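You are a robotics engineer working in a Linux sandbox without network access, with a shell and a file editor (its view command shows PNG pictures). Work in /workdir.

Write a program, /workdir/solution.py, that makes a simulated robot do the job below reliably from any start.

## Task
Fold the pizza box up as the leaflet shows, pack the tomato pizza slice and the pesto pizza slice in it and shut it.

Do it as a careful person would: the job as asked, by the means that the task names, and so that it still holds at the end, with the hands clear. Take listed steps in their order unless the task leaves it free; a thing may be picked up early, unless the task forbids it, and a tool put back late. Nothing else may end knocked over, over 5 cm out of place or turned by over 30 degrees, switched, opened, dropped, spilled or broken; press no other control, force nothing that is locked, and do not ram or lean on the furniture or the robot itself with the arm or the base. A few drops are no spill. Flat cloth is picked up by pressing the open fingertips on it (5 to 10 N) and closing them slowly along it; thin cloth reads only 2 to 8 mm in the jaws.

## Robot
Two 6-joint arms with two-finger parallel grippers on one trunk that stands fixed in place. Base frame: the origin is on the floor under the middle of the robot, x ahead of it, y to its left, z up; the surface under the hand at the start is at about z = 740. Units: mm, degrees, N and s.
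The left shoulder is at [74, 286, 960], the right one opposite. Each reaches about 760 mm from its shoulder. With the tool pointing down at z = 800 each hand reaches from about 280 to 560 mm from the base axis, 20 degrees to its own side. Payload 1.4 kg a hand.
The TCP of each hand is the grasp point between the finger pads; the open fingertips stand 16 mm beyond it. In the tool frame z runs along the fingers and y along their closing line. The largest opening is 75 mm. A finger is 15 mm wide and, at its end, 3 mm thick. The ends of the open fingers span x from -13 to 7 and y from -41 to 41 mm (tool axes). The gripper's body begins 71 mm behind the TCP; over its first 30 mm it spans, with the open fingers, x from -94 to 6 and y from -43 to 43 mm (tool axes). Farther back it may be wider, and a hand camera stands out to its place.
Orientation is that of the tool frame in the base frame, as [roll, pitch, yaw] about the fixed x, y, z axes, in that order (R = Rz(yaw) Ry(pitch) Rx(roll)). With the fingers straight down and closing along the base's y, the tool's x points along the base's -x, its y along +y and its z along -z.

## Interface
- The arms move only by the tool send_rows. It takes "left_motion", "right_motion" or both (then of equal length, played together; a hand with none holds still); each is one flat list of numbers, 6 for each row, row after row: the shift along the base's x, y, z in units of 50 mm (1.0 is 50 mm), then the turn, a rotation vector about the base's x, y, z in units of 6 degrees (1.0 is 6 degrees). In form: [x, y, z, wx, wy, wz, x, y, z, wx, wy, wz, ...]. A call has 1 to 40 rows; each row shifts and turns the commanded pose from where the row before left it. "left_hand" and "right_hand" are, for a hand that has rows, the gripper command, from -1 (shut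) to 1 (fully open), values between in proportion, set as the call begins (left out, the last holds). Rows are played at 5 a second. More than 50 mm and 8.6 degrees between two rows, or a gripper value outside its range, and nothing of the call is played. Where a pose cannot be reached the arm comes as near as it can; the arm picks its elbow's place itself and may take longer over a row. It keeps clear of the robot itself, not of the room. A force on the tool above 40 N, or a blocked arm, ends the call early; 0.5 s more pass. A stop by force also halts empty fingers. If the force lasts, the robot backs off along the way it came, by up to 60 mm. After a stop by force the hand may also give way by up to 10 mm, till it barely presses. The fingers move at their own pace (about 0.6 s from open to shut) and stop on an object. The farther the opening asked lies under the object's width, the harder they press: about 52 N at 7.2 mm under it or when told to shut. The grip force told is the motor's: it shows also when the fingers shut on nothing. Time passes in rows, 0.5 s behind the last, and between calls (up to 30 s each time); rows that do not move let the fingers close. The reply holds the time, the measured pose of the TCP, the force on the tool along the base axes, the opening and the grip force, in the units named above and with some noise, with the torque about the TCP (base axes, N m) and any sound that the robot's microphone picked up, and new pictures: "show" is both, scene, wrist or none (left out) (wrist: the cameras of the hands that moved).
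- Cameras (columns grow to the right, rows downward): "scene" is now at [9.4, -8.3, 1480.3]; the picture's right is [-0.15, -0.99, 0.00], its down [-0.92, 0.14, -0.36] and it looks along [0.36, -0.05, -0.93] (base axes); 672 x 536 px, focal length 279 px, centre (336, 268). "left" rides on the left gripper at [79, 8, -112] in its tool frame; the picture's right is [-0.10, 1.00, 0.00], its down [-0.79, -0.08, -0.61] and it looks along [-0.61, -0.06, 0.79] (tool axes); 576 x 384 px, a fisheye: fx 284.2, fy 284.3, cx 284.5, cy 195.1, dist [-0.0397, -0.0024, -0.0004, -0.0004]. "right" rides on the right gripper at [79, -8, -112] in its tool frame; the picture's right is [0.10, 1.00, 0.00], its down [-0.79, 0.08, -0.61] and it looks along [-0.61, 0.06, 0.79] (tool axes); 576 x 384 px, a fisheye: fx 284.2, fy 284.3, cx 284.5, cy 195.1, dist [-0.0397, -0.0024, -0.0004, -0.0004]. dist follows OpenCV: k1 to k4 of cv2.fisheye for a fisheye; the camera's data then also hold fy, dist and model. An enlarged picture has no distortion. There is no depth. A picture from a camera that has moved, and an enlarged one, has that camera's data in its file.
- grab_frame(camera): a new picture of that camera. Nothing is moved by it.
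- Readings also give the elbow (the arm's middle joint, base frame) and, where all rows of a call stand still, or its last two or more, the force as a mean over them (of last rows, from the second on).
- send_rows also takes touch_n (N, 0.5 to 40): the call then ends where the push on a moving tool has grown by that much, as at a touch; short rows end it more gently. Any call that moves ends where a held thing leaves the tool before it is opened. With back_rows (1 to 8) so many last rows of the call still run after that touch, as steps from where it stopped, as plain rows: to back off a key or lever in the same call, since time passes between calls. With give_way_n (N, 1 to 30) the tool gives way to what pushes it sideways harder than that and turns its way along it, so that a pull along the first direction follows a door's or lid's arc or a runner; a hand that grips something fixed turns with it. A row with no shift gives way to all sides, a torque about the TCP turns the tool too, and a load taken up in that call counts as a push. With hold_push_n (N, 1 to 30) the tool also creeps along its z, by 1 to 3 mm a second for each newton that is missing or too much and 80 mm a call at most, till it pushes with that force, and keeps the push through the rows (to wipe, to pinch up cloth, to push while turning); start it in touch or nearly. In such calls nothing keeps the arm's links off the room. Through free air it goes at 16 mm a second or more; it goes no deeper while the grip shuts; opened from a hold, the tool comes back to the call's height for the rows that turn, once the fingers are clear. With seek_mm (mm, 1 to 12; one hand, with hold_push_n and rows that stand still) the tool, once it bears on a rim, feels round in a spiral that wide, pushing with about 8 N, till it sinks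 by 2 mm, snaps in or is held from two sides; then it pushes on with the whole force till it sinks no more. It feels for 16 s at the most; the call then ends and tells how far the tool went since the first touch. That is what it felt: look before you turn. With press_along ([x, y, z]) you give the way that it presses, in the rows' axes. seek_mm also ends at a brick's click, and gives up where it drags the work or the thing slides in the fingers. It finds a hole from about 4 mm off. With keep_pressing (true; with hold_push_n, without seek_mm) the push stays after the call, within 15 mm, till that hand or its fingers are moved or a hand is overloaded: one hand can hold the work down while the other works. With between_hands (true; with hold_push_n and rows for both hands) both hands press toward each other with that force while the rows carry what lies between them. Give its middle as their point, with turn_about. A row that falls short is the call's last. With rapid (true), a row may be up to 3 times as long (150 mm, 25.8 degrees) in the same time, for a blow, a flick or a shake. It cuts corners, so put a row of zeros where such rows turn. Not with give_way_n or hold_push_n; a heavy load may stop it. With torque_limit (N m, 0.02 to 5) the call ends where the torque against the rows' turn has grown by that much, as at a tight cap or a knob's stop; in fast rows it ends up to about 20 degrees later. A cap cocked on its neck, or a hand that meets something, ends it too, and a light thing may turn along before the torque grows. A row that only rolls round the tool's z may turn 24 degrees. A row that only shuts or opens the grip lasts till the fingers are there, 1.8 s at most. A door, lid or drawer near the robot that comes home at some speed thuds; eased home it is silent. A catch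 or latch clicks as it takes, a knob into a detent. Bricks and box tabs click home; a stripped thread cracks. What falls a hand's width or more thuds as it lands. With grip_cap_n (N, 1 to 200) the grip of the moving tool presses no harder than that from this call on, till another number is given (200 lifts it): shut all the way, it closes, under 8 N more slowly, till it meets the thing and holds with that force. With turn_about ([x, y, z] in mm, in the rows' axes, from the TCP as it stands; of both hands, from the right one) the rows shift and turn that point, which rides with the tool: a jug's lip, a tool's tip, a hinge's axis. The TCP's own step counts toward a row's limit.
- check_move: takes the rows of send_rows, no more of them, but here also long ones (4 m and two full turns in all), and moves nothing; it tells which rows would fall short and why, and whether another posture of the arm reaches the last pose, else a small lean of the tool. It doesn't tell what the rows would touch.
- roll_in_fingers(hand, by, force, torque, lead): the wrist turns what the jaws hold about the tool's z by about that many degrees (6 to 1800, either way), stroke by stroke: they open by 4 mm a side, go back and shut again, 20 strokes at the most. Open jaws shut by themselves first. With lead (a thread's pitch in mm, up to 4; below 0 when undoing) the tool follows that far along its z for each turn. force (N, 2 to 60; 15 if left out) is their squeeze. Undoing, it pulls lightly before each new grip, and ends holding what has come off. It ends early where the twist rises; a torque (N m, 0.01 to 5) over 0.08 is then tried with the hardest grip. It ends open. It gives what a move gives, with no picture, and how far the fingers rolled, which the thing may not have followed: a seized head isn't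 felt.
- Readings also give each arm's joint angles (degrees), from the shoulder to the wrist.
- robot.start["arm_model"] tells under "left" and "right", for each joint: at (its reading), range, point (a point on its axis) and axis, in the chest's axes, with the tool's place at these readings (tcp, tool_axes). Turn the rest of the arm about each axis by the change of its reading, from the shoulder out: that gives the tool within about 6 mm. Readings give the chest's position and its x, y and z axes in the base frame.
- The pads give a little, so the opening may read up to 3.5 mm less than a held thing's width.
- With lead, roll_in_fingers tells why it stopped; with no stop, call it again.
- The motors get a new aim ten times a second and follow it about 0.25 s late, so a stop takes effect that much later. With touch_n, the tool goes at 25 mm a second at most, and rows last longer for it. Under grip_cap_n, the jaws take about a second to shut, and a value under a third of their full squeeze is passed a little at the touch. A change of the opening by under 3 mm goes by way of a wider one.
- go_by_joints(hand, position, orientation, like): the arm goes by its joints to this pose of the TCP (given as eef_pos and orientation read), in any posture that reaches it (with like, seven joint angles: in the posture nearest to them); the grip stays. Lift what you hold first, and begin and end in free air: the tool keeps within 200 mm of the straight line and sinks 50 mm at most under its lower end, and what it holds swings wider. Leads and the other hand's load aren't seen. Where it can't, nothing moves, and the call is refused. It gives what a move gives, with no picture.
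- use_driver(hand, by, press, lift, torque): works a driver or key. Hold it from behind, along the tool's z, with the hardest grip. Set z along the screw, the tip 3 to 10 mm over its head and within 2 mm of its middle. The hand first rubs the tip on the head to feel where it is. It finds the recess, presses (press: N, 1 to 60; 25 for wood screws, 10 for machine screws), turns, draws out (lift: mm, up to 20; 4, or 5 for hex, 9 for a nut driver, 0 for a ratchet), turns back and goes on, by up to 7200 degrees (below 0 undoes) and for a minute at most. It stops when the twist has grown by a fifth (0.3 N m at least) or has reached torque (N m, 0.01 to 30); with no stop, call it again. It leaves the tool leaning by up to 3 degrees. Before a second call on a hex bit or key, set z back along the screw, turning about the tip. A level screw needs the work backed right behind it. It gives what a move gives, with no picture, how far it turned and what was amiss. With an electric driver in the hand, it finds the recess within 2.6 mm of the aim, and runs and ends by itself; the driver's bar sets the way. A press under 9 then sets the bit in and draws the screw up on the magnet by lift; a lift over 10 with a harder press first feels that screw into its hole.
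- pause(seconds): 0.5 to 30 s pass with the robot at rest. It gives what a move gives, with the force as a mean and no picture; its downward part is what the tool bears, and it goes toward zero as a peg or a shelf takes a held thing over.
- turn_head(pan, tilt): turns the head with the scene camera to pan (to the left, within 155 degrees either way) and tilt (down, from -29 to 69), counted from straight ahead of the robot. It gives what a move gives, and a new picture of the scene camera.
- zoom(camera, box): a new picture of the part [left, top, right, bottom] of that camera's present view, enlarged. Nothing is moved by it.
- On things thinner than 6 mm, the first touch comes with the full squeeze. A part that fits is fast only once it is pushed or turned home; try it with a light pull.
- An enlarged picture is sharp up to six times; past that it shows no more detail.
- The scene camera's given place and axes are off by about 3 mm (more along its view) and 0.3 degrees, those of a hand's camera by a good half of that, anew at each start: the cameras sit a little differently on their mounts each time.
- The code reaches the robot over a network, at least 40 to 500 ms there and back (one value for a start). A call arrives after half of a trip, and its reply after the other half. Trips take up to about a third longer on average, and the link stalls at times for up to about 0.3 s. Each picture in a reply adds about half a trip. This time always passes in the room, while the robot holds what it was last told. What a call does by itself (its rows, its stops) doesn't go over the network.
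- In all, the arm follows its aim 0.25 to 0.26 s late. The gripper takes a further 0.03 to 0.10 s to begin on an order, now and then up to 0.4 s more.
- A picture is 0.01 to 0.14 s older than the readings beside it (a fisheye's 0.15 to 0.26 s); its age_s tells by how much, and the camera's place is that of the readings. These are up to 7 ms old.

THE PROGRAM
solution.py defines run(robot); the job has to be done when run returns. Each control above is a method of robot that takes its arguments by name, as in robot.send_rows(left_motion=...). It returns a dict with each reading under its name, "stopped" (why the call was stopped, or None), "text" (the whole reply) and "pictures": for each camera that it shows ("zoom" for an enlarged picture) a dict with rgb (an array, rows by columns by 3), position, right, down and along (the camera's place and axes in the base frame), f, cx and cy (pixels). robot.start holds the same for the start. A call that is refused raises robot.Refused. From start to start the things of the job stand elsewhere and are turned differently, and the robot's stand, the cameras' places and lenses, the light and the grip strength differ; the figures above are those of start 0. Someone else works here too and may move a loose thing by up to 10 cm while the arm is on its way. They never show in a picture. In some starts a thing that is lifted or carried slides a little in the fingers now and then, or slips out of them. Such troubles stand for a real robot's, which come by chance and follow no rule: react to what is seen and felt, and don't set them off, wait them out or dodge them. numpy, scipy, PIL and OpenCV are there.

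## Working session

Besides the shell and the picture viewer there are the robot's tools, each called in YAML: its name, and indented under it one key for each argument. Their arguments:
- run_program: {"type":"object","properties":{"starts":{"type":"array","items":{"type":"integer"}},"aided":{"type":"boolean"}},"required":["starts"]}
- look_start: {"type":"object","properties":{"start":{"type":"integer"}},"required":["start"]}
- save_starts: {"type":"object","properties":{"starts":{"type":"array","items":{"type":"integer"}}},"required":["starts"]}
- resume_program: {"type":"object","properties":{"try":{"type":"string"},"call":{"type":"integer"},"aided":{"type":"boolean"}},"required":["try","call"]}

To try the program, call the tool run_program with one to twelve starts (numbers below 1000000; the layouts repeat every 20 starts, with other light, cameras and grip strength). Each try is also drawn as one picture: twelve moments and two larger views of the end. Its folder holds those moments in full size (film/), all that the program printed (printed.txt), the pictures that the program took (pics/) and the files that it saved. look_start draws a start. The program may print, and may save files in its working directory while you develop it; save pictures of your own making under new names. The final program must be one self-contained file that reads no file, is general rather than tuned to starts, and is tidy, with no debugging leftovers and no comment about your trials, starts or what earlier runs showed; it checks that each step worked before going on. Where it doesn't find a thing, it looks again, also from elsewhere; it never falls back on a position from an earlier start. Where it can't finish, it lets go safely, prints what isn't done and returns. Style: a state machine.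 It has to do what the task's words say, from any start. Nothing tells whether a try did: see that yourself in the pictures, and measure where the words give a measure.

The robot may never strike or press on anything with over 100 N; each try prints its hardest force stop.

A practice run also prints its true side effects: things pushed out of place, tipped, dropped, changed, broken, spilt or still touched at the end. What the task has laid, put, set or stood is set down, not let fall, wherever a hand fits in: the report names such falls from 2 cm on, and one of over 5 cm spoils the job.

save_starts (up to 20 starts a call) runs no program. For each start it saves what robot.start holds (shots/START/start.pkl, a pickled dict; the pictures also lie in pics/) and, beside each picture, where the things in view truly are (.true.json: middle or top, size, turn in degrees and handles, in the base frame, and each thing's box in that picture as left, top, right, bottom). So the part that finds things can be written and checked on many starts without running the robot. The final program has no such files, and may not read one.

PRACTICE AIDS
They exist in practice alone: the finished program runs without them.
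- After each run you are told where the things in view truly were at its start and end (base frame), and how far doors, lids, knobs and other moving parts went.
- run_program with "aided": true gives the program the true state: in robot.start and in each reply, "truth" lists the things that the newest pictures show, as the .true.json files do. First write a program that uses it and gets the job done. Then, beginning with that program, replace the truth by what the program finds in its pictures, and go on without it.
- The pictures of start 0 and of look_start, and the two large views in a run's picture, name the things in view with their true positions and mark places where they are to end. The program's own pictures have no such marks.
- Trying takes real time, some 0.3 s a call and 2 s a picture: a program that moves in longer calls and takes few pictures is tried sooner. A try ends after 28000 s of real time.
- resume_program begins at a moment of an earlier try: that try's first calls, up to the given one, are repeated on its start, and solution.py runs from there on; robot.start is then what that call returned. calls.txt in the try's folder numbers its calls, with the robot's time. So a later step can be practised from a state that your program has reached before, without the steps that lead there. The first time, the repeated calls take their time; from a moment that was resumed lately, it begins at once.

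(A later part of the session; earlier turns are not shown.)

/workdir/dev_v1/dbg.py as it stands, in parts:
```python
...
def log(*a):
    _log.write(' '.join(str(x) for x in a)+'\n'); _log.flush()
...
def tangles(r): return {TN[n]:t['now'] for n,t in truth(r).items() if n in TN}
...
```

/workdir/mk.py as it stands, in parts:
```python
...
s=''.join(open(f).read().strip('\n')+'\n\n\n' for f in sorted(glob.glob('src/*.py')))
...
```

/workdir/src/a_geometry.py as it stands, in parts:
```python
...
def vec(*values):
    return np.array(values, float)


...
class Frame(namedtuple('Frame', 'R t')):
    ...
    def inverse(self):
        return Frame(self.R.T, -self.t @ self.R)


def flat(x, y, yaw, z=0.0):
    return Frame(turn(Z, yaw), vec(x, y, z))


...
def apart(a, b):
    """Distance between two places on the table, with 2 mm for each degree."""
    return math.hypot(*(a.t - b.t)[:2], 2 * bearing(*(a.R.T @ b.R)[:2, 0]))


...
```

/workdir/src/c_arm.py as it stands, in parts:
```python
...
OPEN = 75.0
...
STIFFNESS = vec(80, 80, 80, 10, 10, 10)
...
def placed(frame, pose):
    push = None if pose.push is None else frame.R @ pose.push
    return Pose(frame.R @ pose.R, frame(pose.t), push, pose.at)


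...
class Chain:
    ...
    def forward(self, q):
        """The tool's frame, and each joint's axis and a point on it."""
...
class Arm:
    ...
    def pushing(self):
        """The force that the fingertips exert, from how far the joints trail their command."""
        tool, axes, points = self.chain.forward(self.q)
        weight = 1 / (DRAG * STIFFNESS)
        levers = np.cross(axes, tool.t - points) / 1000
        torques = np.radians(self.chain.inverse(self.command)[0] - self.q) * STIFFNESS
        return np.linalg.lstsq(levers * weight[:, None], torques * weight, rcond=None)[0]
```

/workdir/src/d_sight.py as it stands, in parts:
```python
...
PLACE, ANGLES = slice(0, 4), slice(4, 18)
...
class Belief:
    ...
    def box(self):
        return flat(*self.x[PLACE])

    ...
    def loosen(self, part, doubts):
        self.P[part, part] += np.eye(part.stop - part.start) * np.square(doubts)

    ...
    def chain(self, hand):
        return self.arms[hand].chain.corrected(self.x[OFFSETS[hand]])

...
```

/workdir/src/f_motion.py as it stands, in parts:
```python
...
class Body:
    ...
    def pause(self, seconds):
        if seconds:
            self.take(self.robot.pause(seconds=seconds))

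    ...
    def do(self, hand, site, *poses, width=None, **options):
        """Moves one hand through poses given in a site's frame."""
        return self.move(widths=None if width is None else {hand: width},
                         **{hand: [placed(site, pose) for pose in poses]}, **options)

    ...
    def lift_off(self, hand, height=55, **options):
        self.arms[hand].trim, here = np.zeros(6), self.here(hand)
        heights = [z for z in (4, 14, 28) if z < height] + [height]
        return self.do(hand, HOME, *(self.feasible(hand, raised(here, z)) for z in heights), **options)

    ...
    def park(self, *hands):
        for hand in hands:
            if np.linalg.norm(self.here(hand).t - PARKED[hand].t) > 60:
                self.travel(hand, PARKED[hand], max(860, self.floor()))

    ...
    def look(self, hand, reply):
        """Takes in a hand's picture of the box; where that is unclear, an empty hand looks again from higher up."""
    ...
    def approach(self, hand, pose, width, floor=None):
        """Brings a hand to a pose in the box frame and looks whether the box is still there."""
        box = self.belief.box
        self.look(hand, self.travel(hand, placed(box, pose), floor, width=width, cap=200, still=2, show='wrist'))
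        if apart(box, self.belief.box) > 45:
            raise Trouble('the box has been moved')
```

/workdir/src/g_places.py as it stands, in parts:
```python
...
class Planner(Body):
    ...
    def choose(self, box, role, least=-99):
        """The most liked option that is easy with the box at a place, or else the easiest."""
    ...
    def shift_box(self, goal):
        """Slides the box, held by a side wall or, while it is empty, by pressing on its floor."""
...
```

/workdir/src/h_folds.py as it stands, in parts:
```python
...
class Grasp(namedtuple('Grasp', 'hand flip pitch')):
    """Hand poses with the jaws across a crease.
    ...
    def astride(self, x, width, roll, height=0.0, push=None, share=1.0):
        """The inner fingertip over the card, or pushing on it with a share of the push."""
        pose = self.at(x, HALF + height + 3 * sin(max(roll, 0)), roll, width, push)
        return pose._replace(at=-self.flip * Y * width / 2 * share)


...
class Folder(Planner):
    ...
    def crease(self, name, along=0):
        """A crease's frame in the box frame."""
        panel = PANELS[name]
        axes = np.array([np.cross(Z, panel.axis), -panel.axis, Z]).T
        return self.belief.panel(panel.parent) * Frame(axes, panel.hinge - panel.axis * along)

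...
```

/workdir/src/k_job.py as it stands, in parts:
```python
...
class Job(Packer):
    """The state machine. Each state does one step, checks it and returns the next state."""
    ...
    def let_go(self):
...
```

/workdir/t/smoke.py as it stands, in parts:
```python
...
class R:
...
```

```bash
cd /workdir; n=$(grep -n "== back_wall" runs/073_start12/log.txt | head -1 | cut -d: -f2 | cut -d' ' -f1); sh V 073_start12 $n $((n+62)) xx | grep -v "^ LOOK" | cut -c1-140
```

```text
588 raise_back r[17 -1 63] w0.0 g38 F[0 0 0] T(352,110,0,2,0)
589 travel r[20 0 63] w0.0 g38 F[0 0 0] T(352,110,0,2,0)
590 travel T(352,110,0,2,0)
591 views T(352,110,0,2,0)
 SIGHT tomato scene [516 -158 752] yaw -128 true[512 -158 752] yaw -128 tilt 0
 SIGHT pesto scene [591 -224 752] yaw -136 true[587 -223 752] yaw -135 tilt 0
 ARRANGE Hold(hand='right', 180, 24, ) at [348.3 109.4 2.2] 0.0s
593 travel r[159 -270 82] w74.7 g0 F[0 0 0] T(352,110,0,2,0)
 SIGHT tomato right [511 -160 752] yaw -128 true[512 -158 752] yaw -128 tilt 0
594 pick r[152 -271 43] w74.7 g0 F[0 0 -1] T(352,110,0,2,0)
 SIGHT tomato right [512 -160 752] yaw -129 true[512 -158 752] yaw -128 tilt 0
595 pick r[153 -271 40] w74.7 g0 F[1 0 -1] T(352,110,0,2,0)
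596 pick r[157 -271 40] w74.7 g0 F[0 0 0] T(352,110,0,2,0)
597 pick r[153 -273 7] w74.7 g0 F[2 1 -6] T(352,110,0,2,0)
598 pick r[155 -272 10] w74.5 g0 F[-1 0 1] T(352,110,0,2,0)
599 pick r[156 -272 12] w51.6 g15 F[0 0 0] T(352,110,0,2,0)
600 lay_in r[153 -271 47] w51.6 g15 F[0 0 2] T(352,110,0,2,0)
601 lay_in r[33 3 46] w51.6 g15 F[0 0 0] T(352,110,0,2,0)
 SIGHT tomato right [382 112 782] yaw -87 true[381 110 778] yaw -87 tilt 2
602 lay_in r[31 3 46] w51.6 g15 F[0 0 2] T(352,110,0,2,0)
603 lay_in r[34 2 49] w51.6 g15 F[0 0 2] T(352,110,0,2,0)
604 lay_in r[36 2 20] w51.6 g15 F[0 0 0] T(352,110,0,2,0)
605 set_down r[37 3 7] w51.6 g16 F[1 1 -2] T(352,110,0,2,0)
606 set_down r[37 2 7] w61.5 g0 F[0 0 2] T(353,109,0,2,0)
607 set_down r[36 3 76] w61.5 g0 F[0 0 1] T(353,109,0,2,0)
608 travel T(353,109,0,2,0)
 ARRANGE Hold(hand='left', 0, 0, ) at [348.8 110.9 1.2] 4.1s
609 travel l[35 4 71] w65.7 g0 F[0 0 0] T(353,109,0,2,0)
 SIGHT tomato left [390 109 743] yaw -88 true[391 109 743] yaw -90 tilt 0
610 travel T(353,109,0,2,0)
 ARRANGE Hold(hand='right', 180, 24, ) at [351. 108.1 1.6] 3.1s
611 travel r[232 -334 86] w75.1 g0 F[0 0 0] T(353,109,0,2,0)
 SIGHT pesto right [584 -227 752] yaw -136 true[587 -223 752] yaw -135 tilt 0
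612 pick r[226 -340 45] w75.1 g0 F[1 0 -2] T(353,109,0,2,0)
 SIGHT pesto right [582 -224 752] yaw -135 true[587 -223 752] yaw -135 tilt 0
613 pick r[224 -340 39] w75.1 g0 F[0 0 0] T(353,109,0,2,0)
614 pick r[224 -337 39] w75.1 g0 F[1 0 -1] T(353,109,0,2,0)
615 pick r[222 -335 6] w75.1 g0 F[1 0 -3] T(353,109,0,2,0)
616 pick r[223 -336 11] w75.1 g0 F[0 0 0] T(353,109,0,2,0)
617 pick r[224 -336 11] w51.8 g14 F[0 0 0] T(353,109,0,2,0)
618 lay_in r[222 -338 48] w51.8 g14 F[0 0 2] T(353,109,0,2,0)
619 lay_in r[-37 3 49] w51.8 g14 F[0 0 1] T(321,162,0,-2,0)
 SIGHT pesto right [314 109 785] yaw -88 true[315 111 779] yaw -88 tilt 1
620 lay_in r[35 -1 47] w51.8 g14 F[0 0 1] T(321,162,0,-2,0)
 SIGHT pesto right [355 158 782] yaw -89 true[357 160 777] yaw -92 tilt 2
621 lay_in r[36 0 51] w51.8 g14 F[0 0 0] T(321,162,0,-2,0)
622 lay_in r[36 1 48] w51.8 g14 F[-1 -1 2] T(321,162,0,-2,0)
623 lay_in r[35 3 30] w51.8 g14 F[1 3 -5] T(321,162,0,-2,0)
624 set_down r[36 4 27] w51.7 g14 F[2 5 -10] T(321,163,0,-2,0)
625 set_down r[34 4 27] w62.0 g0 F[0 0 1] T(321,163,0,-2,0)
626 set_down r[34 3 97] w62.0 g0 F[0 0 2] T(321,163,0,-2,0)
627 travel T(321,163,0,-2,0)
 ARRANGE Hold(hand='left', 0, 0, ) at [319.9 160.8 -1.2] 3.7s
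628 travel l[35 5 72] w65.7 g0 F[0 0 0] T(321,163,0,-2,0)
 SIGHT pesto left [356 163 743] yaw -85 true[358 166 764] yaw -91 tilt 0
 ARRANGE Hold(hand='left', 0, 0, ) at [320.2 161.2 -1.6] 0.0s
629 travel l[70 -49 71] w74.7 g0 F[0 0 0] T(321,163,0,-2,0)
 SIGHT tomato left None true[360 160 743] yaw -93 tilt 0
630 let_go l[70 -49 69] w74.7 g0 F[0 0 1] T(321,163,0,-2,0)
631 let_go l[71 -50 69] w74.7 g0 F[0 0 1] T(321,163,0,-2,0)
632 let_go l[70 -51 128] w74.7 g0 F[0 0 2] T(321,163,0,-2,0)
633 travel T(321,163,0,-2,0)
634 views T(321,163,0,-2,0)
635 travel r[-62 -77 188] w62.0 g0 F[0 0 1] T(321,163,0,-2,0)
636 travel T(321,163,0,-2,0)
637 travel l[0 48 186] w74.7 g0 F[0 0 1] T(321,163,0,-2,0)
638 travel T(321,163,0,-2,0)
639 views T(321,163,0,-2,0)
 SIGHT tomato scene None true[360 160 743] yaw -93 tilt 0
 SIGHT pesto scene [366 171 752] yaw -90 true[358 166 764] yaw -91 tilt 0
641 views T(321,163,0,-2,0)
 SIGHT tomato scene None true[360 160 743] yaw -93 tilt 0
643 views T(321,163,0,-2,0)
 SIGHT tomato scene None true[360 160 743] yaw -93 tilt 0
645 travel r[64 -319 188] w62.0 g0 F[0 0 0] T(321,163,0,-2,0)
 SIGHT tomato right None true[360 160 743] yaw -93 tilt 0
646 travel T(321,163,0,-2,0)
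647 travel l[54 -5 188] w74.7 g0 F[0 0 1] T(321,163,0,-2,0)
 SIGHT tomato left None true[360 160 743] yaw -93 tilt 0
648 travel T(321,163,0,-2,0)
649 views T(321,163,0,-2,0)
650 travel r[-60 -74 188] w62.0 g0 F[0 0 1] T(321,163,0,-2,0)
```

```bash
cd /workdir; cat mk.py; cat /tmp/e1.py; cat t/smoke.py | head -70
```

```text
import sys,glob,base64,pickle,zlib,os,re
# mk.py final | mk.py dev [stop_at] [checkpoint files...]
s=''.join(open(f).read().strip('\n')+'\n\n\n' for f in sorted(glob.glob('src/*.py')))
if sys.argv[1]!='final':
    cps=[(re.search(r'cp_(.*)_\d+',f).group(1),pickle.load(open(f,'rb'))) for f in sys.argv[3:]]
    cp=base64.b64encode(zlib.compress(pickle.dumps(cps))) if cps else None
    s+='STOP_AT=%r\nCHECKPOINT=%r\n'%(sys.argv[2] if len(sys.argv)>2 else None,cp)+open('dev/dbg.py').read()+open('dev/trace.py').read()
    if os.path.exists('dev/extra.py'): s+=open('dev/extra.py').read()
open('solution.py','w').write(s.rstrip()+'\n')
compile(s,'solution.py','exec')
import re
def sub(f,a,b,n=1):
    p='/workdir/src/'+f; s=open(p).read(); assert s.count(a)>=1,(f,a); assert n==0 or s.count(a)==n,(f,a,s.count(a)); open(p,'w').write(s.replace(a,b))
# runs solution.py against a purely kinematic stand-in, to catch Python errors
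import sys,os,pickle,time
import numpy as np
from scipy.spatial.transform import Rotation as Ro
os.makedirs('/tmp/smoke',exist_ok=True); os.chdir('/tmp/smoke')
G={}; exec(compile(open('/workdir/solution.py').read(),'solution.py','exec'),G)
class Refused(Exception): pass
class R:
    Refused=Refused
    def __init__(s,k): s.start=pickle.load(open('/workdir/shots/%d/start.pkl'%k,'rb')); s.s=dict(s.start); s.n=0; s.rng=np.random.default_rng(k); s.s.pop('truth',None)
    def rep(s,stop=None): s.n+=1; return dict(s.s,stopped=stop,text='heard: click',pictures=dict(s.start['pictures'],zoom=s.start['pictures']['scene']),time_s=s.n)
    def send_rows(s,**k):
        for h in('left','right'):
            if h+'_hand' in k: s.s[h+'_grip_width']=max(50 if any(f.function=='pick' for f in __import__('inspect').stack(0)) else 2,(k[h+'_hand']+1)*37.5)
            for r in np.reshape(k.get(h+'_motion',[]),(-1,6)):
                assert np.linalg.norm(r[:3])<=1.001 and np.linalg.norm(r[3:])*6<8.6,r
                s.s[h+'_eef_pos']=np.array(s.s[h+'_eef_pos'])+r[:3]*50
                s.s[h+'_orientation']=(Ro.from_rotvec(r[3:]*6,degrees=True)*Ro.from_euler('xyz',s.s[h+'_orientation'],degrees=True)).as_euler('xyz',degrees=True)
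        return s.rep('in row 1: force' if s.rng.random()<FAIL else None)
    def __getattr__(s,n): return lambda **k:s.rep()
FAIL=float(os.environ.get('FAIL',0)); B=G['Belief']; fit=B.fit; settle=B.settle
def f(s,name,pic,start=None,reaches=None):
    if s.room is None: return fit(s,name,pic,start,reaches or G['FAR'])
    P=s.P.copy(); P[:18,:18]=np.eye(18); P[:18,18:]=0; P[18:,:18]=0; x=s.x.copy(); x[4+G['CREASES'].index('top')]+=1.5*(x[4+G['CREASES'].index('top')]<20)*('front ear+' in s.finished)
    return G['Fit'](x,P,np.arange(99),np.random.random(99)>(0.25 if np.random.random()<FAIL*5 else 0),np.ones(99,bool))
B.fit=f; B.settle=lambda s,n,p,f:f; B.mismatch=lambda *a:0; B.search=(lambda o:lambda s,n,p,*a:o(s,n,p,*a) if s.room is None else s.x.copy())(B.search)
G['Arm'].pushing=lambda s:np.array([.1,0,-3.])
def fs(kind,pic,cam,guess,radius,**k): return G['flat'](450,-150-100*(kind=='pesto'),30,752) if radius>300 else guess
G['find_slice']=fs
for k in sys.argv[1:]:
    t=time.time(); r=R(int(k)); G['run'](r); print('start',k,'calls',r.n,'%.0fs'%(time.time()-t))
    if os.path.exists('log.txt') and '_log' in G: os.system("grep -a '==' log.txt | awk '{printf \"%s:%s \",$1,$3}'; echo")
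```

```bash
cd /workdir; cat > dev/extra.py <<'E'
def xtrial(s,name,pitch,share,press=22,cap=15,pull=3.5,level=False):
    role={g:[placed(s.crease(name),p) for p in (g.astride(-36,OPEN,0,0,vec(-3,0,-22)),g.astride(-36,OPEN,0,45))] for g in [Grasp('left',f,pitch) for f in (1,-1)]}
    ease,g=s.choose(s.belief.box,role)
    if ease<0: log(s.robot.n,'X',name,pitch,'no reach'); return
    hover=lambda h: placed(s.crease(name),g.astride(-36,OPEN,-.5,h))
    s.approach('left',hover(45),OPEN); s.look('left',s.do('left',s.belief.box,hover(8),step=12,still=2,show='wrist'))
    site=s.belief.box*s.crease(name); arm=s.arms['left']; inner,roll=-36,-.5; trim=np.zeros(3); out=[]
    def P(w,pr,sh,pl=pull): return g.astride(inner,w,roll,0,vec(-pl,0,-press*pr)+trim*pr,sh)
    def note(tag,full=True):
        T=site.inverse()*s.belief.tool('left'); y=T.R@Y*g.flip; x=T.R@X*g.flip
        tool,axes,points=arm.chain.forward(arm.q); tq=np.radians(arm.chain.inverse(arm.command)[0]-arm.q)*STIFFNESS
        J=np.c_[np.cross(axes,tool.t-points)/1000,axes]; w=np.linalg.solve(J,tq); F,M=site.R.T@w[:3],site.R.T@w[3:]
        a=tangles(LAST['r']).get(name,-99)
        out.append('%s r%.1f%s w%.1f g%.0f a%.1f'%(tag,math.degrees(math.asin(y[2])),' p%.1f sh%.1f'%(math.degrees(math.asin(x[2])),M[1]*1000/F[2]/(arm.width/2)) if full else '',arm.width,arm.squeeze,a))
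        return math.degrees(math.asin(y[2])),a
    note('air')
    s.do('left',site,g.astride(inner,OPEN,roll,3),g.astride(inner,OPEN,roll,-1),P(OPEN,.7,0 if level else .6,0),step=5)
    r,_=note('dn')
    if level: roll=r-(2.3)
    s.do('left',site,P(71,.85,min(share,.7),pull/2),width=58,cap=5,still=2,step=5)
    inner=max(inner,(site.inverse()*s.belief.tool('left'))(-g.flip*Y*arm.width/2)[0])
    pose=P(arm.width,.9,share-.05); s.do('left',site,pose,step=6)
    trim=np.clip((pose.push-site.R.T@arm.pushing())*(1,0,1),-4,4)
    s.do('left',site,P(arm.width,1,share),still=2,step=5,width=33,cap=cap); note('sq')
    r0=roll
    for k,(d,sh) in enumerate(((1,1.1),(2.5,1.4),(4.5,1.4),(6.5,1.4))):
        roll=r0+d; s.do('left',site,P(arm.width-.3,1,sh),cap=cap,angle=3,step=8); _,a=note('|',False)
        if arm.squeeze<3 or a>15: break
    ok=arm.squeeze>=3
    roll=r0; s.do('left',site,P(arm.width,.7,.6),angle=3,step=8)
    s.do('left',site,P(OPEN,.4,.6,0),P(OPEN,.2,.6,0),width=OPEN,cap=200,step=8)
    s.lift_off('left',14)
    if tangles(LAST['r']).get(name,0)>1.5:
        s.do('left',site,g.astride(-50,OPEN,0,12),g.astride(-50,OPEN,-2.3,0,-Z*16,0),step=6); s.pause(20); s.lift_off('left',14)
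    log(s.robot.n,'X',name,tuple(g)[1:],share,press,cap,'L' if level else '','OK ' if ok else 'BAD',' '.join(out))
    s.belief.loosen(PLACE,[10,10,3,0])
def xp(s):
    for name in ('wing+','wing-'):
        for args,kw in (((0,.9),{}),((-10 if name=='wing+' else 10,.9),{}),((0,.6),dict(level=True)),((-10 if name=='wing+' else 10,.6),dict(level=True)),((4,.9),{}),((-4,.9),{})):
            try:
                goal=flat(352+14*(name=='wing-'),103,0,s.belief.box.t[2])
                for _ in range(2):
                    if apart(s.belief.box,goal)>25: s.shift_box(goal)
                s.park('right')
                xtrial(s,name,*args,**kw)
            except Trouble as e:
                log(s.robot.n,'X trouble',e); s.let_go()
    return 'done'
Job.side_walls=xp
E
python3 mk.py dev - && cd t && python3 smoke.py 6 && grep " X " /tmp/smoke/log.txt | head -5
```

```text
3:survey 6:calibrate 
start 6 calls 127 3s
16 X wing+ (1, 0) 0.9 22 15  BAD air r-1.0 p0.2 sh91.8 w75.0 g0 a-99.0 dn r-4.2 p-3.5 sh12.5 w75.0 g0 a-99.0 sq r-19.2 p-5.0 sh-4.2 w33.0 g0 a-99.0 | r-20.5 w33.0 g0 a-99.0
26 X wing+ (1, -10) 0.9 22 15  BAD air r-0.9 p-10.2 sh20.3 w75.0 g0 a-99.0 dn r-4.2 p-11.1 sh3.5 w75.0 g0 a-99.0 sq r-19.5 p-11.4 sh-11.5 w33.0 g0 a-99.0 | r-20.9 w33.0 g0 a-99.0
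36 X wing+ (1, 0) 0.6 22 15 L BAD air r-1.0 p0.2 sh45.0 w75.0 g0 a-99.0 dn r-6.4 p-3.4 sh2.9 w75.0 g0 a-99.0 sq r-22.8 p-5.4 sh-20.2 w33.0 g0 a-99.0 | r-22.6 w33.0 g0 a-99.0
46 X wing+ (1, -10) 0.6 22 15 L BAD air r-0.9 p-10.2 sh-11.7 w75.0 g0 a-99.0 dn r-6.4 p-11.1 sh-8.8 w75.0 g0 a-99.0 sq r-22.9 p-11.3 sh-32.9 w33.0 g0 a-99.0 | r-22.8 w33.0 g0 a-99.0
56 X wing+ (1, 4) 0.9 22 15  BAD air r-0.9 p4.2 sh-42.3 w75.0 g0 a-99.0 dn r-4.1 p-0.4 sh-14.0 w75.0 g0 a-99.0 sq r-18.8 p-2.4 sh-31.1 w33.0 g0 a-99.0 | r-20.1 w33.0 g0 a-99.0
```

```bash
cd /workdir; sed -i 's/g.astride(-36,OPEN,-.5,h)/g.astride(-36,OPEN,-2.95,h)/; s/inner,roll=-36,-.5/inner,roll=-36,-2.95/; s/if level: roll=r-(2.3)/if level: roll=r-.5/; s/((1,1.1),(2.5,1.4),(4.5,1.4),(6.5,1.4))/((1.5,1.2),(3.5,1.4),(5.5,1.4),(7.5,1.4))/' dev/extra.py; python3 mk.py dev - && cd t && python3 smoke.py 6
```

```text
3:survey 6:calibrate 
start 6 calls 127 3s
```

run_program:
  starts: [7,15,12]
  aided: true

```text
start 7: the program ran to its end; ended at 338 s after 156 calls; force stops 0; side effects: none; picture: runs/074_start7/film.png
truly, at the start (base frame, mm): pizza box middle [251.0, 49.0, 741.0], turned -23.0 degrees; tomato pizza slice middle [309.0, -332.0, 763.0], turned 17.0 degrees; pizza box inside top [251.0, 51.0, 743.0], turned -23.0 degrees; pesto pizza slice middle [286.0, -235.0, 763.0], turned 10.0 degrees; serving board middle [297.0, -283.0, 746.0], turned 14.0 degrees; pizza box lid flap middle [367.0, 327.0, 741.0], turned to 0.0 degrees (shut 90.0, open 0.0); pizza box left lid wing middle [247.0, 276.0, 741.0], turned to 0.0 degrees (shut 90.0, open 0.0); pizza box lid middle [330.0, 238.0, 741.0], turned to 0.0 degrees (shut 90.0, open 0.0); pizza box right front ear middle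 [301.0, -87.0, 741.0], turned to 0.0 degrees (shut 90.0, open 0.0); pizza box right lid wing middle [415.0, 206.0, 741.0], turned to 0.0 degrees (shut 90.0, open 0.0); pizza box inner wall middle [193.0, -88.0, 741.0], turned to 0.0 degrees (shut 90.0, open 0.0); pizza box left back ear middle [199.0, 184.0, 741.0], turned to 0.0 degrees (shut 90.0, open 0.0); pizza box wall top middle [201.0, -68.0, 741.0], turned to 0.0 degrees (shut 90.0, open 0.0); pizza box back wall middle [291.0, 146.0, 741.0], turned to -0.0 degrees (shut 90.0, open 0.0); pizza box front wall middle [210.0, -48.0, 741.0], turned to -0.0 degrees (shut 90.0, open 0.0); pizza box right side middle [343.0, 10.0, 741.0], turned to 0.0 degrees (shut 90.0, open 0.0)
truly, at the end (base frame, mm): pizza box middle [369.0, 98.0, 742.0], turned -10.0 degrees; tomato pizza slice middle [309.0, -332.0, 763.0], turned 17.0 degrees; pizza box inside top [369.0, 100.0, 743.0], turned -10.0 degrees; pesto pizza slice middle [286.0, -235.0, 763.0], turned 10.0 degrees; pizza box left lid wing middle [316.0, 319.0, 743.0], turned to 4.9 degrees (shut 90.0, open 0.0); pizza box lid middle [405.0, 301.0, 741.0], turned to 0.1 degrees (shut 90.0, open 0.0); pizza box left back ear middle [289.0, 219.0, 742.0], turned to 0.4 degrees (shut 90.0, open 0.0); pizza box lid flap middle [422.0, 395.0, 742.0], turned to 0.5 degrees (shut 90.0, open 0.0); pizza box back wall middle [387.0, 202.0, 742.0], turned to -0.1 degrees (shut 90.0, open 0.0); pizza box right lid wing middle [495.0, 287.0, 742.0], turned to 1.0 degrees (shut 90.0, open 0.0); pizza box left side middle [270.0, 116.0, 742.0], turned to 0.4 degrees (shut 90.0, open 0.0); pizza box right back ear middle [485.0, 184.0, 742.0], turned to 1.0 degrees (shut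 90.0, open 0.0); pizza box right side middle [467.0, 81.0, 742.0], turned to 0.5 degrees (shut 90.0, open 0.0); pizza box left front ear middle [252.0, 12.0, 742.0], turned to 0.0 degrees (shut 90.0, open 0.0); serving board middle [297.0, -283.0, 746.0], turned 14.0 degrees; pizza box front wall middle [350.0, -5.0, 742.0], turned to 0.2 degrees (shut 90.0, open 0.0)
truly, parts that move: pizza box lid flap turns from 90 (shut) to 0 (open) degrees: 0 at the start, 0 to 0.5 on the way, 0.5 at the end; pizza box left lid wing turns from 90 (shut) to 0 (open) degrees: 0 at the start, 0 to 16.7 on the way, 4.9 at the end; pizza box lid turns from 90 (shut) to 0 (open) degrees: 0 at the start, -0.2 to 0.3 on the way, 0.1 at the end; pizza box right front ear turns from 90 (shut) to 0 (open) degrees: 0 at the start, 0 to 0 on the way, 0 at the end; pizza box right lid wing turns from 90 (shut) to 0 (open) degrees: 0 at the start, 0 to 11.4 on the way, 1 at the end; pizza box inner wall turns from 90 (shut) to 0 (open) degrees: 0 at the start, 0 to 0 on the way, -0 at the end; pizza box left back ear turns from 90 (shut) to 0 (open) degrees: 0 at the start, 0 to 0.5 on the way, 0.4 at the end; pizza box wall top turns from 90 (shut) to 0 (open) degrees: 0 at the start, 0 to 0 on the way, -0 at the end

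start 15: the program ran to its end; ended at 504 s after 237 calls; force stops 0; side effects: none; picture: runs/074_start15/film.png
truly, at the start (base frame, mm): pizza box middle [342.0, 265.0, 741.0], turned -7.0 degrees; tomato pizza slice middle [589.0, -79.0, 763.0], turned 75.0 degrees; pizza box inside top [342.0, 267.0, 743.0], turned -7.0 degrees; pesto pizza slice middle [494.0, -47.0, 763.0], turned 68.0 degrees; pizza box left side middle [242.0, 277.0, 741.0], turned to 0.0 degrees (shut 90.0, open 0.0); pizza box front wall middle [330.0, 161.0, 741.0], turned to -0.0 degrees (shut 90.0, open 0.0); pizza box left front ear middle [230.0, 171.0, 741.0], turned to 0.0 degrees (shut 90.0, open 0.0); pizza box wall top middle [327.0, 139.0, 741.0], turned to 0.0 degrees (shut 90.0, open 0.0); pizza box back wall middle [354.0, 370.0, 741.0], turned to -0.0 degrees (shut 90.0, open 0.0); pizza box inner wall middle [325.0, 118.0, 741.0], turned to 0.0 degrees (shut 90.0, open 0.0); pizza box right side middle [441.0, 254.0, 741.0], turned to 0.0 degrees (shut 90.0, open 0.0); pizza box left back ear middle [254.0, 380.0, 741.0], turned to 0.0 degrees (shut 90.0, open 0.0); pizza box right front ear middle [429.0, 149.0, 741.0], turned to 0.0 degrees (shut 90.0, open 0.0); pizza box right back ear middle [453.0, 358.0, 741.0], turned to 0.0 degrees (shut 90.0, open 0.0); pizza box lid middle [365.0, 469.0, 741.0], turned to 0.0 degrees (shut 90.0, open 0.0); pizza box left lid wing middle [275.0, 482.0, 741.0], turned to 0.0 degrees (shut 90.0, open 0.0)
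truly, at the end (base frame, mm): pizza box middle [363.0, 99.0, 742.0], turned -12.0 degrees; tomato pizza slice middle [595.0, -82.0, 763.0], turned 75.0 degrees; pizza box inside top [363.0, 101.0, 743.0], turned -12.0 degrees; pesto pizza slice middle [500.0, -50.0, 763.0], turned 68.0 degrees; pizza box left lid wing middle [317.0, 321.0, 742.0], turned to 1.5 degrees (shut 90.0, open 0.0); pizza box lid middle [405.0, 300.0, 741.0], turned to 0.1 degrees (shut 90.0, open 0.0); pizza box left back ear middle [287.0, 222.0, 742.0], turned to 0.6 degrees (shut 90.0, open 0.0); pizza box lid flap middle [425.0, 394.0, 742.0], turned to 0.6 degrees (shut 90.0, open 0.0); pizza box back wall middle [385.0, 202.0, 742.0], turned to -0.2 degrees (shut 90.0, open 0.0); pizza box right lid wing middle [495.0, 284.0, 742.0], turned to 1.2 degrees (shut 90.0, open 0.0); pizza box left side middle [265.0, 120.0, 742.0], turned to 0.5 degrees (shut 90.0, open 0.0); pizza box right back ear middle [482.0, 181.0, 742.0], turned to 0.5 degrees (shut 90.0, open 0.0); pizza box right side middle [461.0, 78.0, 742.0], turned to 0.4 degrees (shut 90.0, open 0.0); pizza box left front ear middle [243.0, 16.0, 742.0], turned to 0.0 degrees (shut 90.0, open 0.0); beaker ring middle [357.0, -689.0, 748.0], turned -82.0 degrees; pizza box front wall middle [341.0, -4.0, 742.0], turned to 0.2 degrees (shut 90.0, open 0.0)
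truly, parts that move: pizza box left side turns from 90 (shut) to 0 (open) degrees: 0 at the start, 0 to 0.6 on the way, 0.5 at the end; pizza box front wall turns from 90 (shut) to 0 (open) degrees: -0 at the start, -0 to 0.4 on the way, 0.2 at the end; pizza box left front ear turns from 90 (shut) to 0 (open) degrees: 0 at the start, 0 to 0 on the way, 0 at the end; pizza box wall top turns from 90 (shut) to 0 (open) degrees: 0 at the start, 0 to 0 on the way, -0 at the end; pizza box back wall turns from 90 (shut) to 0 (open) degrees: -0 at the start, -0.3 to 0.2 on the way, -0.2 at the end; pizza box inner wall turns from 90 (shut) to 0 (open) degrees: 0 at the start, 0 to 0 on the way, -0 at the end; pizza box right side turns from 90 (shut) to 0 (open) degrees: 0 at the start, 0 to 0.5 on the way, 0.4 at the end; pizza box left back ear turns from 90 (shut) to 0 (open) degrees: 0 at the start, 0 to 0.6 on the way, 0.6 at the end

start 12: the program ran to its end; ended at 594 s after 281 calls; force stops 1, the hardest at 40 N; side effects: none; picture: runs/074_start12/film.png
truly, at the start (base frame, mm): pizza box middle [413.0, 233.0, 741.0], turned -30.0 degrees; tomato pizza slice middle [512.0, -158.0, 763.0], turned -128.0 degrees; pizza box inside top [414.0, 234.0, 743.0], turned -30.0 degrees; pesto pizza slice middle [587.0, -223.0, 763.0], turned -135.0 degrees; pizza box inner wall middle [339.0, 104.0, 741.0], turned to 0.0 degrees (shut 90.0, open 0.0); pizza box wall top middle [350.0, 122.0, 741.0], turned to 0.0 degrees (shut 90.0, open 0.0); pizza box front wall middle [360.0, 141.0, 741.0], turned to -0.0 degrees (shut 90.0, open 0.0); pizza box left front ear middle [273.0, 190.0, 741.0], turned to 0.0 degrees (shut 90.0, open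 0.0); pizza box right front ear middle [447.0, 91.0, 741.0], turned to 0.0 degrees (shut 90.0, open 0.0); pizza box left side middle [326.0, 283.0, 741.0], turned to 0.0 degrees (shut 90.0, open 0.0); pizza box right side middle [500.0, 183.0, 741.0], turned to 0.0 degrees (shut 90.0, open 0.0); pizza box back wall middle [465.0, 324.0, 741.0], turned to -0.0 degrees (shut 90.0, open 0.0); slim beaker middle [450.0, -690.0, 796.0], turned -90.0 degrees; pizza box left back ear middle [378.0, 373.0, 741.0], turned to 0.0 degrees (shut 90.0, open 0.0); beaker ring middle [307.0, -739.0, 748.0], turned -82.0 degrees; pizza box right back ear middle [551.0, 274.0, 741.0], turned to 0.0 degrees (shut 90.0, open 0.0)
truly, at the end (base frame, mm): pizza box middle [347.0, 67.0, 742.0], turned -7.0 degrees; tomato pizza slice middle [512.0, -158.0, 763.0], turned -128.0 degrees; pizza box inside top [347.0, 68.0, 743.0], turned -7.0 degrees; pesto pizza slice middle [587.0, -223.0, 763.0], turned -135.0 degrees; pizza box left lid wing middle [282.0, 284.0, 741.0], turned to -0.0 degrees (shut 90.0, open 0.0); pizza box lid middle [371.0, 270.0, 741.0], turned to 0.0 degrees (shut 90.0, open 0.0); pizza box lid flap middle [383.0, 365.0, 742.0], turned to 0.6 degrees (shut 90.0, open 0.0); pizza box left back ear middle [260.0, 182.0, 742.0], turned to 0.4 degrees (shut 90.0, open 0.0); pizza box back wall middle [359.0, 171.0, 742.0], turned to -0.0 degrees (shut 90.0, open 0.0); pizza box right lid wing middle [462.0, 262.0, 742.0], turned to 0.5 degrees (shut 90.0, open 0.0); pizza box right back ear middle [458.0, 158.0, 742.0], turned to 0.9 degrees (shut 90.0, open 0.0); pizza box left side middle [247.0, 79.0, 742.0], turned to 0.3 degrees (shut 90.0, open 0.0); pizza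 box right side middle [446.0, 55.0, 742.0], turned to 0.5 degrees (shut 90.0, open 0.0); pizza box left front ear middle [235.0, -26.0, 742.0], turned to 0.0 degrees (shut 90.0, open 0.0); pizza box front wall middle [334.0, -38.0, 742.0], turned to 0.2 degrees (shut 90.0, open 0.0); beaker ring middle [307.0, -739.0, 748.0], turned -82.0 degrees
truly, parts that move: pizza box inner wall turns from 90 (shut) to 0 (open) degrees: 0 at the start, 0 to 0 on the way, -0 at the end; pizza box wall top turns from 90 (shut) to 0 (open) degrees: 0 at the start, 0 to 0 on the way, -0 at the end; pizza box front wall turns from 90 (shut) to 0 (open) degrees: -0 at the start, -0 to 0.3 on the way, 0.2 at the end; pizza box left front ear turns from 90 (shut) to 0 (open) degrees: 0 at the start, 0 to 0 on the way, 0 at the end; pizza box right front ear turns from 90 (shut) to 0 (open) degrees: 0 at the start, 0 to 0 on the way, 0 at the end; pizza box left side turns from 90 (shut) to 0 (open) degrees: 0 at the start, 0 to 0.4 on the way, 0.3 at the end; pizza box right side turns from 90 (shut) to 0 (open) degrees: 0 at the start, 0 to 0.5 on the way, 0.5 at the end; pizza box back wall turns from 90 (shut) to 0 (open) degrees: -0 at the start, -0.3 to 0.3 on the way, -0 at the end
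```

```bash
cd /workdir; for s in 7 15 12; do echo == $s; grep " X " runs/074_start$s/log.txt | sed 's/ 22 15 / /; s/ air \(r[^ ]*\) \(p[^ ]*\) sh[^ ]* w[^ ]* g[^ ]*/ \1 \2/; s/ dn \(r[^ ]* p[^ ]* sh[^ ]*\) w[^ ]* g[^ ]* a[^ ]*/ dn \1/'; done
```

```text
== 7
28 X wing+ (-1, 0) 0.9  BAD r-3.4 p-0.1 a0.0 dn r-3.5 p0.2 sh-3.4 sq r-3.3 p0.4 sh-0.9 w61.7 g15 a0.8 | r-1.8 w61.9 g16 a4.1 | r-0.2 w61.8 g15 a7.7 | r1.8 w61.4 g14 a11.4 | r2.8 w43.3 g0 a0.4
40 X wing+ (-1, -10) 0.9  BAD r-2.8 p-10.4 a0.0 dn r-3.3 p-9.4 sh-4.4 sq r-2.3 p-9.0 sh-1.1 w58.6 g13 a1.7 | r-1.2 w58.6 g13 a4.0 | r1.1 w58.5 g12 a8.5 | r1.5 w36.6 g0 a0.6
52 X wing+ (-1, 0) 0.6 L BAD r-3.3 p0.2 a0.0 dn r-3.6 p0.6 sh-7.0 sq r-3.6 p0.2 sh-4.4 w58.8 g11 a0.1 | r-2.4 w58.3 g11 a2.9 | r-0.4 w58.0 g10 a6.8 | r0.8 w43.6 g0 a0.8
61 X wing+ -10 no reach
61 X wing+ 4 no reach
61 X wing+ -4 no reach
82 X wing- (1, 0) 0.9  OK  r-2.5 p0.3 a0.2 dn r-1.3 p-0.0 sh1.9 sq r-2.0 p-0.7 sh4.6 w47.9 g14 a0.7 | r0.1 w48.0 g13 a4.9 | r1.8 w47.9 g12 a8.0 | r3.8 w47.4 g12 a11.5 | r5.7 w47.5 g11 a14.7
95 X wing- (1, 10) 0.9  OK  r-2.9 p10.3 a1.1 dn r-1.4 p9.6 sh1.3 sq r-1.4 p9.0 sh3.5 w51.5 g10 a1.1 | r-0.3 w51.5 g10 a3.6 | r1.8 w51.4 g17 a8.1 | r3.3 w51.3 g16 a10.9 | r5.0 w50.9 g15 a14.1
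108 X wing- (1, 0) 0.6 L OK  r-2.9 p-0.0 a1.4 dn r-2.0 p-0.6 sh1.6 sq r-1.9 p-1.2 sh3.5 w55.9 g12 a1.5 | r-0.1 w56.1 g10 a4.8 | r1.4 w55.7 g10 a8.5 | r3.5 w55.6 g17 a12.7 | r5.2 w55.3 g15 a16.3
124 X wing- (1, 10) 0.6 L OK  r-3.2 p10.2 a1.4 dn r-2.0 p9.2 sh0.4 sq r-1.3 p8.7 sh2.5 w54.8 g12 a1.5 | r0.6 w54.7 g11 a4.9 | r1.7 w54.7 g10 a8.2 | r3.6 w54.5 g9 a12.3 | r5.7 w53.9 g17 a16.5
140 X wing- (1, 4) 0.9  OK  r-2.8 p3.9 a2.9 dn r-1.3 p3.7 sh1.9 sq r-1.8 p3.2 sh3.5 w50.6 g13 a2.7 | r-0.2 w50.8 g12 a6.1 | r1.5 w50.5 g11 a9.5 | r3.3 w50.1 g10 a12.9 | r5.4 w49.8 g18 a16.7
156 X wing- (1, -4) 0.9  OK  r-2.5 p-4.1 a3.9 dn r-1.2 p-4.3 sh1.9 sq r-2.3 p-4.6 sh2.4 w49.2 g10 a4.0 | r-0.8 w49.1 g17 a6.9 | r0.9 w48.8 g16 a9.9 | r2.8 w48.9 g14 a13.4 | r4.7 w48.7 g14 a16.7
== 15
25 X wing+ (1, 0) 0.9  BAD r-3.2 p-0.1 a0.0 dn r-3.6 p-0.5 sh-0.5 sq r-3.7 p-0.8 sh-0.6 w56.3 g15 a1.4 | r-2.1 w56.2 g15 a4.1 | r0.0 w56.1 g14 a8.2 | r1.8 w55.7 g13 a11.8 | r2.3 w39.1 g0 a0.3
38 X wing+ (1, -10) 0.9  BAD r-3.4 p-9.8 a-0.0 dn r-3.5 p-10.5 sh-2.0 sq r-3.6 p-10.5 sh-0.9 w61.5 g12 a0.5 | r-2.0 w61.5 g12 a3.5 | r-0.2 w61.3 g11 a7.7 | r1.4 w61.1 g10 a11.3 | r1.9 w45.4 g0 a0.2
62 X wing+ (1, 0) 0.6 L OK  r-3.3 p0.2 a-0.0 dn r-3.5 p-0.5 sh-1.0 sq r-4.3 p-0.6 sh1.3 w55.3 g14 a0.8 | r-2.5 w55.0 g15 a4.1 | r-0.3 w54.6 g13 a8.1 | r1.6 w54.6 g12 a12.0 | r3.5 w54.6 g11 a15.7
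78 X wing+ (1, -10) 0.6 L OK  r-3.1 p-9.8 a-0.0 dn r-3.4 p-10.4 sh-1.0 sq r-4.0 p-10.2 sh1.6 w48.5 g12 a0.4 | r-1.7 w48.5 g12 a4.1 | r0.1 w48.2 g11 a7.3 | r2.1 w48.2 g10 a10.8 | r3.9 w48.0 g9 a13.2
90 X wing+ (1, 4) 0.9  BAD r-3.1 p3.9 a-0.0 dn r-3.0 p3.2 sh-1.6 sq r-3.9 p3.0 sh1.6 w62.8 g11 a0.3 | r-1.9 w62.7 g10 a4.0 | r-0.1 w62.6 g10 a6.0 | r0.6 w46.2 g0 a2.1
103 X wing+ (1, -4) 0.9  BAD r-3.0 p-4.2 a-0.0 dn r-3.1 p-4.7 sh-0.6 sq r-3.8 p-4.8 sh1.2 w63.7 g16 a0.2 | r-2.3 w63.4 g15 a2.9 | r-0.4 w63.3 g15 a7.3 | r1.4 w62.8 g13 a11.4 | r1.9 w42.6 g0 a1.2
132 X wing- (1, 0) 0.9  OK  r-2.6 p0.2 a0.6 dn r-1.0 p-0.0 sh-0.1 sq r-1.7 p-0.3 sh-0.5 w56.1 g10 a0.6 | r-1.0 w56.0 g10 a2.4 | r0.8 w55.9 g9 a6.3 | r2.6 w55.5 g15 a10.0 | r4.3 w55.3 g14 a13.7
162 X wing- (1, 10) 0.9  BAD r-2.5 p10.3 a0.3 dn r-1.5 p9.1 sh0.8 sq r-1.5 p8.9 sh1.8 w57.2 g10 a0.6 | r-0.9 w57.3 g9 a2.7 | r1.1 w56.7 g16 a7.1 | r2.9 w57.0 g15 a10.8 | r3.3 w32.3 g0 a0.2
191 X wing- (1, 0) 0.6 L BAD r-2.2 p0.1 a0.0 dn r-1.4 p-0.5 sh0.2 sq r-1.9 p-0.8 sh1.6 w57.8 g11 a0.1 | r-0.3 w57.7 g10 a2.7 | r1.1 w57.4 g9 a6.7 | r3.0 w57.1 g15 a10.7 | r3.7 w40.4 g0 a0.3
211 X wing- (1, 10) 0.6 L OK  r-2.5 p10.1 a0.0 dn r-1.4 p9.3 sh1.5 sq r-1.7 p8.5 sh1.7 w54.9 g9 a0.1 | r-0.3 w54.9 g9 a2.0 | r1.3 w54.7 g15 a6.5 | r2.9 w54.4 g15 a9.7 | r4.9 w54.3 g13 a13.3
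224 X wing- (1, 4) 0.9  OK  r-2.3 p3.9 a0.4 dn r-1.0 p3.4 sh1.3 sq r-2.1 p3.3 sh2.2 w48.0 g10 a0.9 | r-0.6 w47.8 g10 a3.9 | r1.3 w47.7 g9 a6.9 | r3.3 w47.5 g15 a10.4 | r5.4 w47.3 g15 a13.4
237 X wing- (1, -4) 0.9  OK  r-1.9 p-4.1 a1.4 dn r-0.9 p-4.3 sh0.8 sq r-2.0 p-4.2 sh0.6 w50.1 g11 a1.4 | r-0.6 w49.8 g10 a4.3 | r0.9 w49.7 g9 a7.1 | r2.9 w49.4 g15 a10.7 | r4.6 w49.1 g14 a13.8
== 12
36 X wing+ (1, 0) 0.9  BAD r-3.7 p-0.3 a0.1 dn r-3.1 p-1.1 sh1.0 sq r-4.0 p-1.2 sh2.5 w62.6 g14 a0.6 | r-2.4 w62.6 g14 a3.5 | r-0.5 w62.6 g12 a8.1 | r1.2 w62.6 g12 a11.8 | r1.8 w45.1 g0 a0.2
67 X wing+ (1, -10) 0.9  OK  r-3.5 p-10.6 a0.0 dn r-2.9 p-10.9 sh3.9 sq r-3.5 p-10.5 sh6.1 w57.4 g9 a0.6 | r-2.1 w57.3 g14 a3.3 | r-0.4 w57.5 g14 a6.8 | r1.5 w57.0 g13 a10.8 | r3.3 w56.8 g12 a14.2
98 X wing+ (1, 0) 0.6 L BAD r-4.0 p-0.3 a0.9 dn r-3.7 p-0.4 sh5.4 sq r-4.5 p-0.8 sh5.2 w50.2 g13 a1.1 | r-2.5 w50.2 g12 a4.1 | r-0.5 w49.9 g12 a7.8 | r1.3 w49.9 g11 a11.0 | r2.9 w47.2 g0 a0.3
128 X wing+ (1, -10) 0.6 L OK  r-3.2 p-10.2 a0.0 dn r-3.5 p-10.4 sh0.8 sq r-4.1 p-10.3 sh1.4 w50.5 g10 a0.4 | r-2.2 w49.9 g10 a3.5 | r-0.2 w49.8 g10 a6.6 | r1.5 w49.9 g14 a9.9 | r3.3 w49.6 g14 a13.2
157 X wing+ (1, 4) 0.9  BAD r-3.4 p3.8 a1.4 dn r-3.4 p3.2 sh-1.3 sq r-3.5 p2.8 sh1.9 w61.9 g14 a2.0 | r-1.8 w61.6 g13 a5.1 | r-0.1 w61.6 g13 a8.8 | r0.0 w38.1 g0 a1.4
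186 X wing+ (1, -4) 0.9  BAD r-3.6 p-4.5 a0.1 dn r-3.8 p-4.6 sh1.3 sq r-4.0 p-4.7 sh3.0 w59.2 g15 a0.1 | r-2.5 w59.1 g14 a2.8 | r-0.4 w59.0 g14 a7.3 | r1.3 w58.8 g12 a11.0 | r2.5 w51.7 g0 a0.2
207 X wing- (1, 0) 0.9  BAD r-2.7 p0.1 a0.1 dn r-1.2 p-0.8 sh1.4 sq r-2.1 p-0.9 sh5.5 w51.2 g10 a0.3 | r-0.6 w51.2 g10 a3.9 | r1.5 w50.7 g9 a7.6 | r3.1 w50.6 g13 a10.5 | r4.2 w33.0 g0 a0.2
217 X trouble the arm stopped: stopped in row 4 (left hand): the force on the tool passed its limit at 40 N (the readings are from after the stop); the commanded pose is now the measured one
234 X wing- (1, 0) 0.6 L BAD r-2.6 p0.1 a0.2 dn r-1.6 p-0.7 sh-0.7 sq r-1.6 p-0.4 sh0.6 w59.6 g13 a0.9 | r-0.2 w59.6 g14 a3.9 | r1.3 w59.4 g13 a7.8 | r3.3 w59.4 g12 a12.1 | r4.1 w42.8 g0 a0.2
247 X wing- (1, 10) 0.6 L BAD r-2.5 p10.6 a-0.0 dn r-1.6 p9.3 sh-1.3 sq r-1.6 p9.0 sh-0.6 w61.3 g11 a0.1 | r-0.4 w61.4 g11 a2.2 | r1.0 w60.8 g10 a6.5 | r2.9 w60.7 g15 a10.8 | r4.3 w54.2 g0 a0.2
260 X wing- (1, 4) 0.9  OK  r-2.2 p4.0 a-0.0 dn r-1.2 p3.4 sh-0.7 sq r-1.8 p3.2 sh0.2 w55.9 g9 a0.3 | r-1.0 w55.5 g15 a2.6 | r0.8 w55.0 g13 a6.3 | r2.9 w55.2 g13 a10.3 | r4.5 w54.8 g12 a13.1
281 X wing- (1, -4) 0.9  BAD r-2.1 p-4.1 a0.2 dn r-0.8 p-4.7 sh-1.9 sq r-1.3 p-4.8 sh-0.3 w55.2 g10 a1.0 | r-0.1 w55.1 g9 a3.9 | r1.6 w55.1 g14 a6.0 | r2.0 w34.4 g0 a0.7
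```

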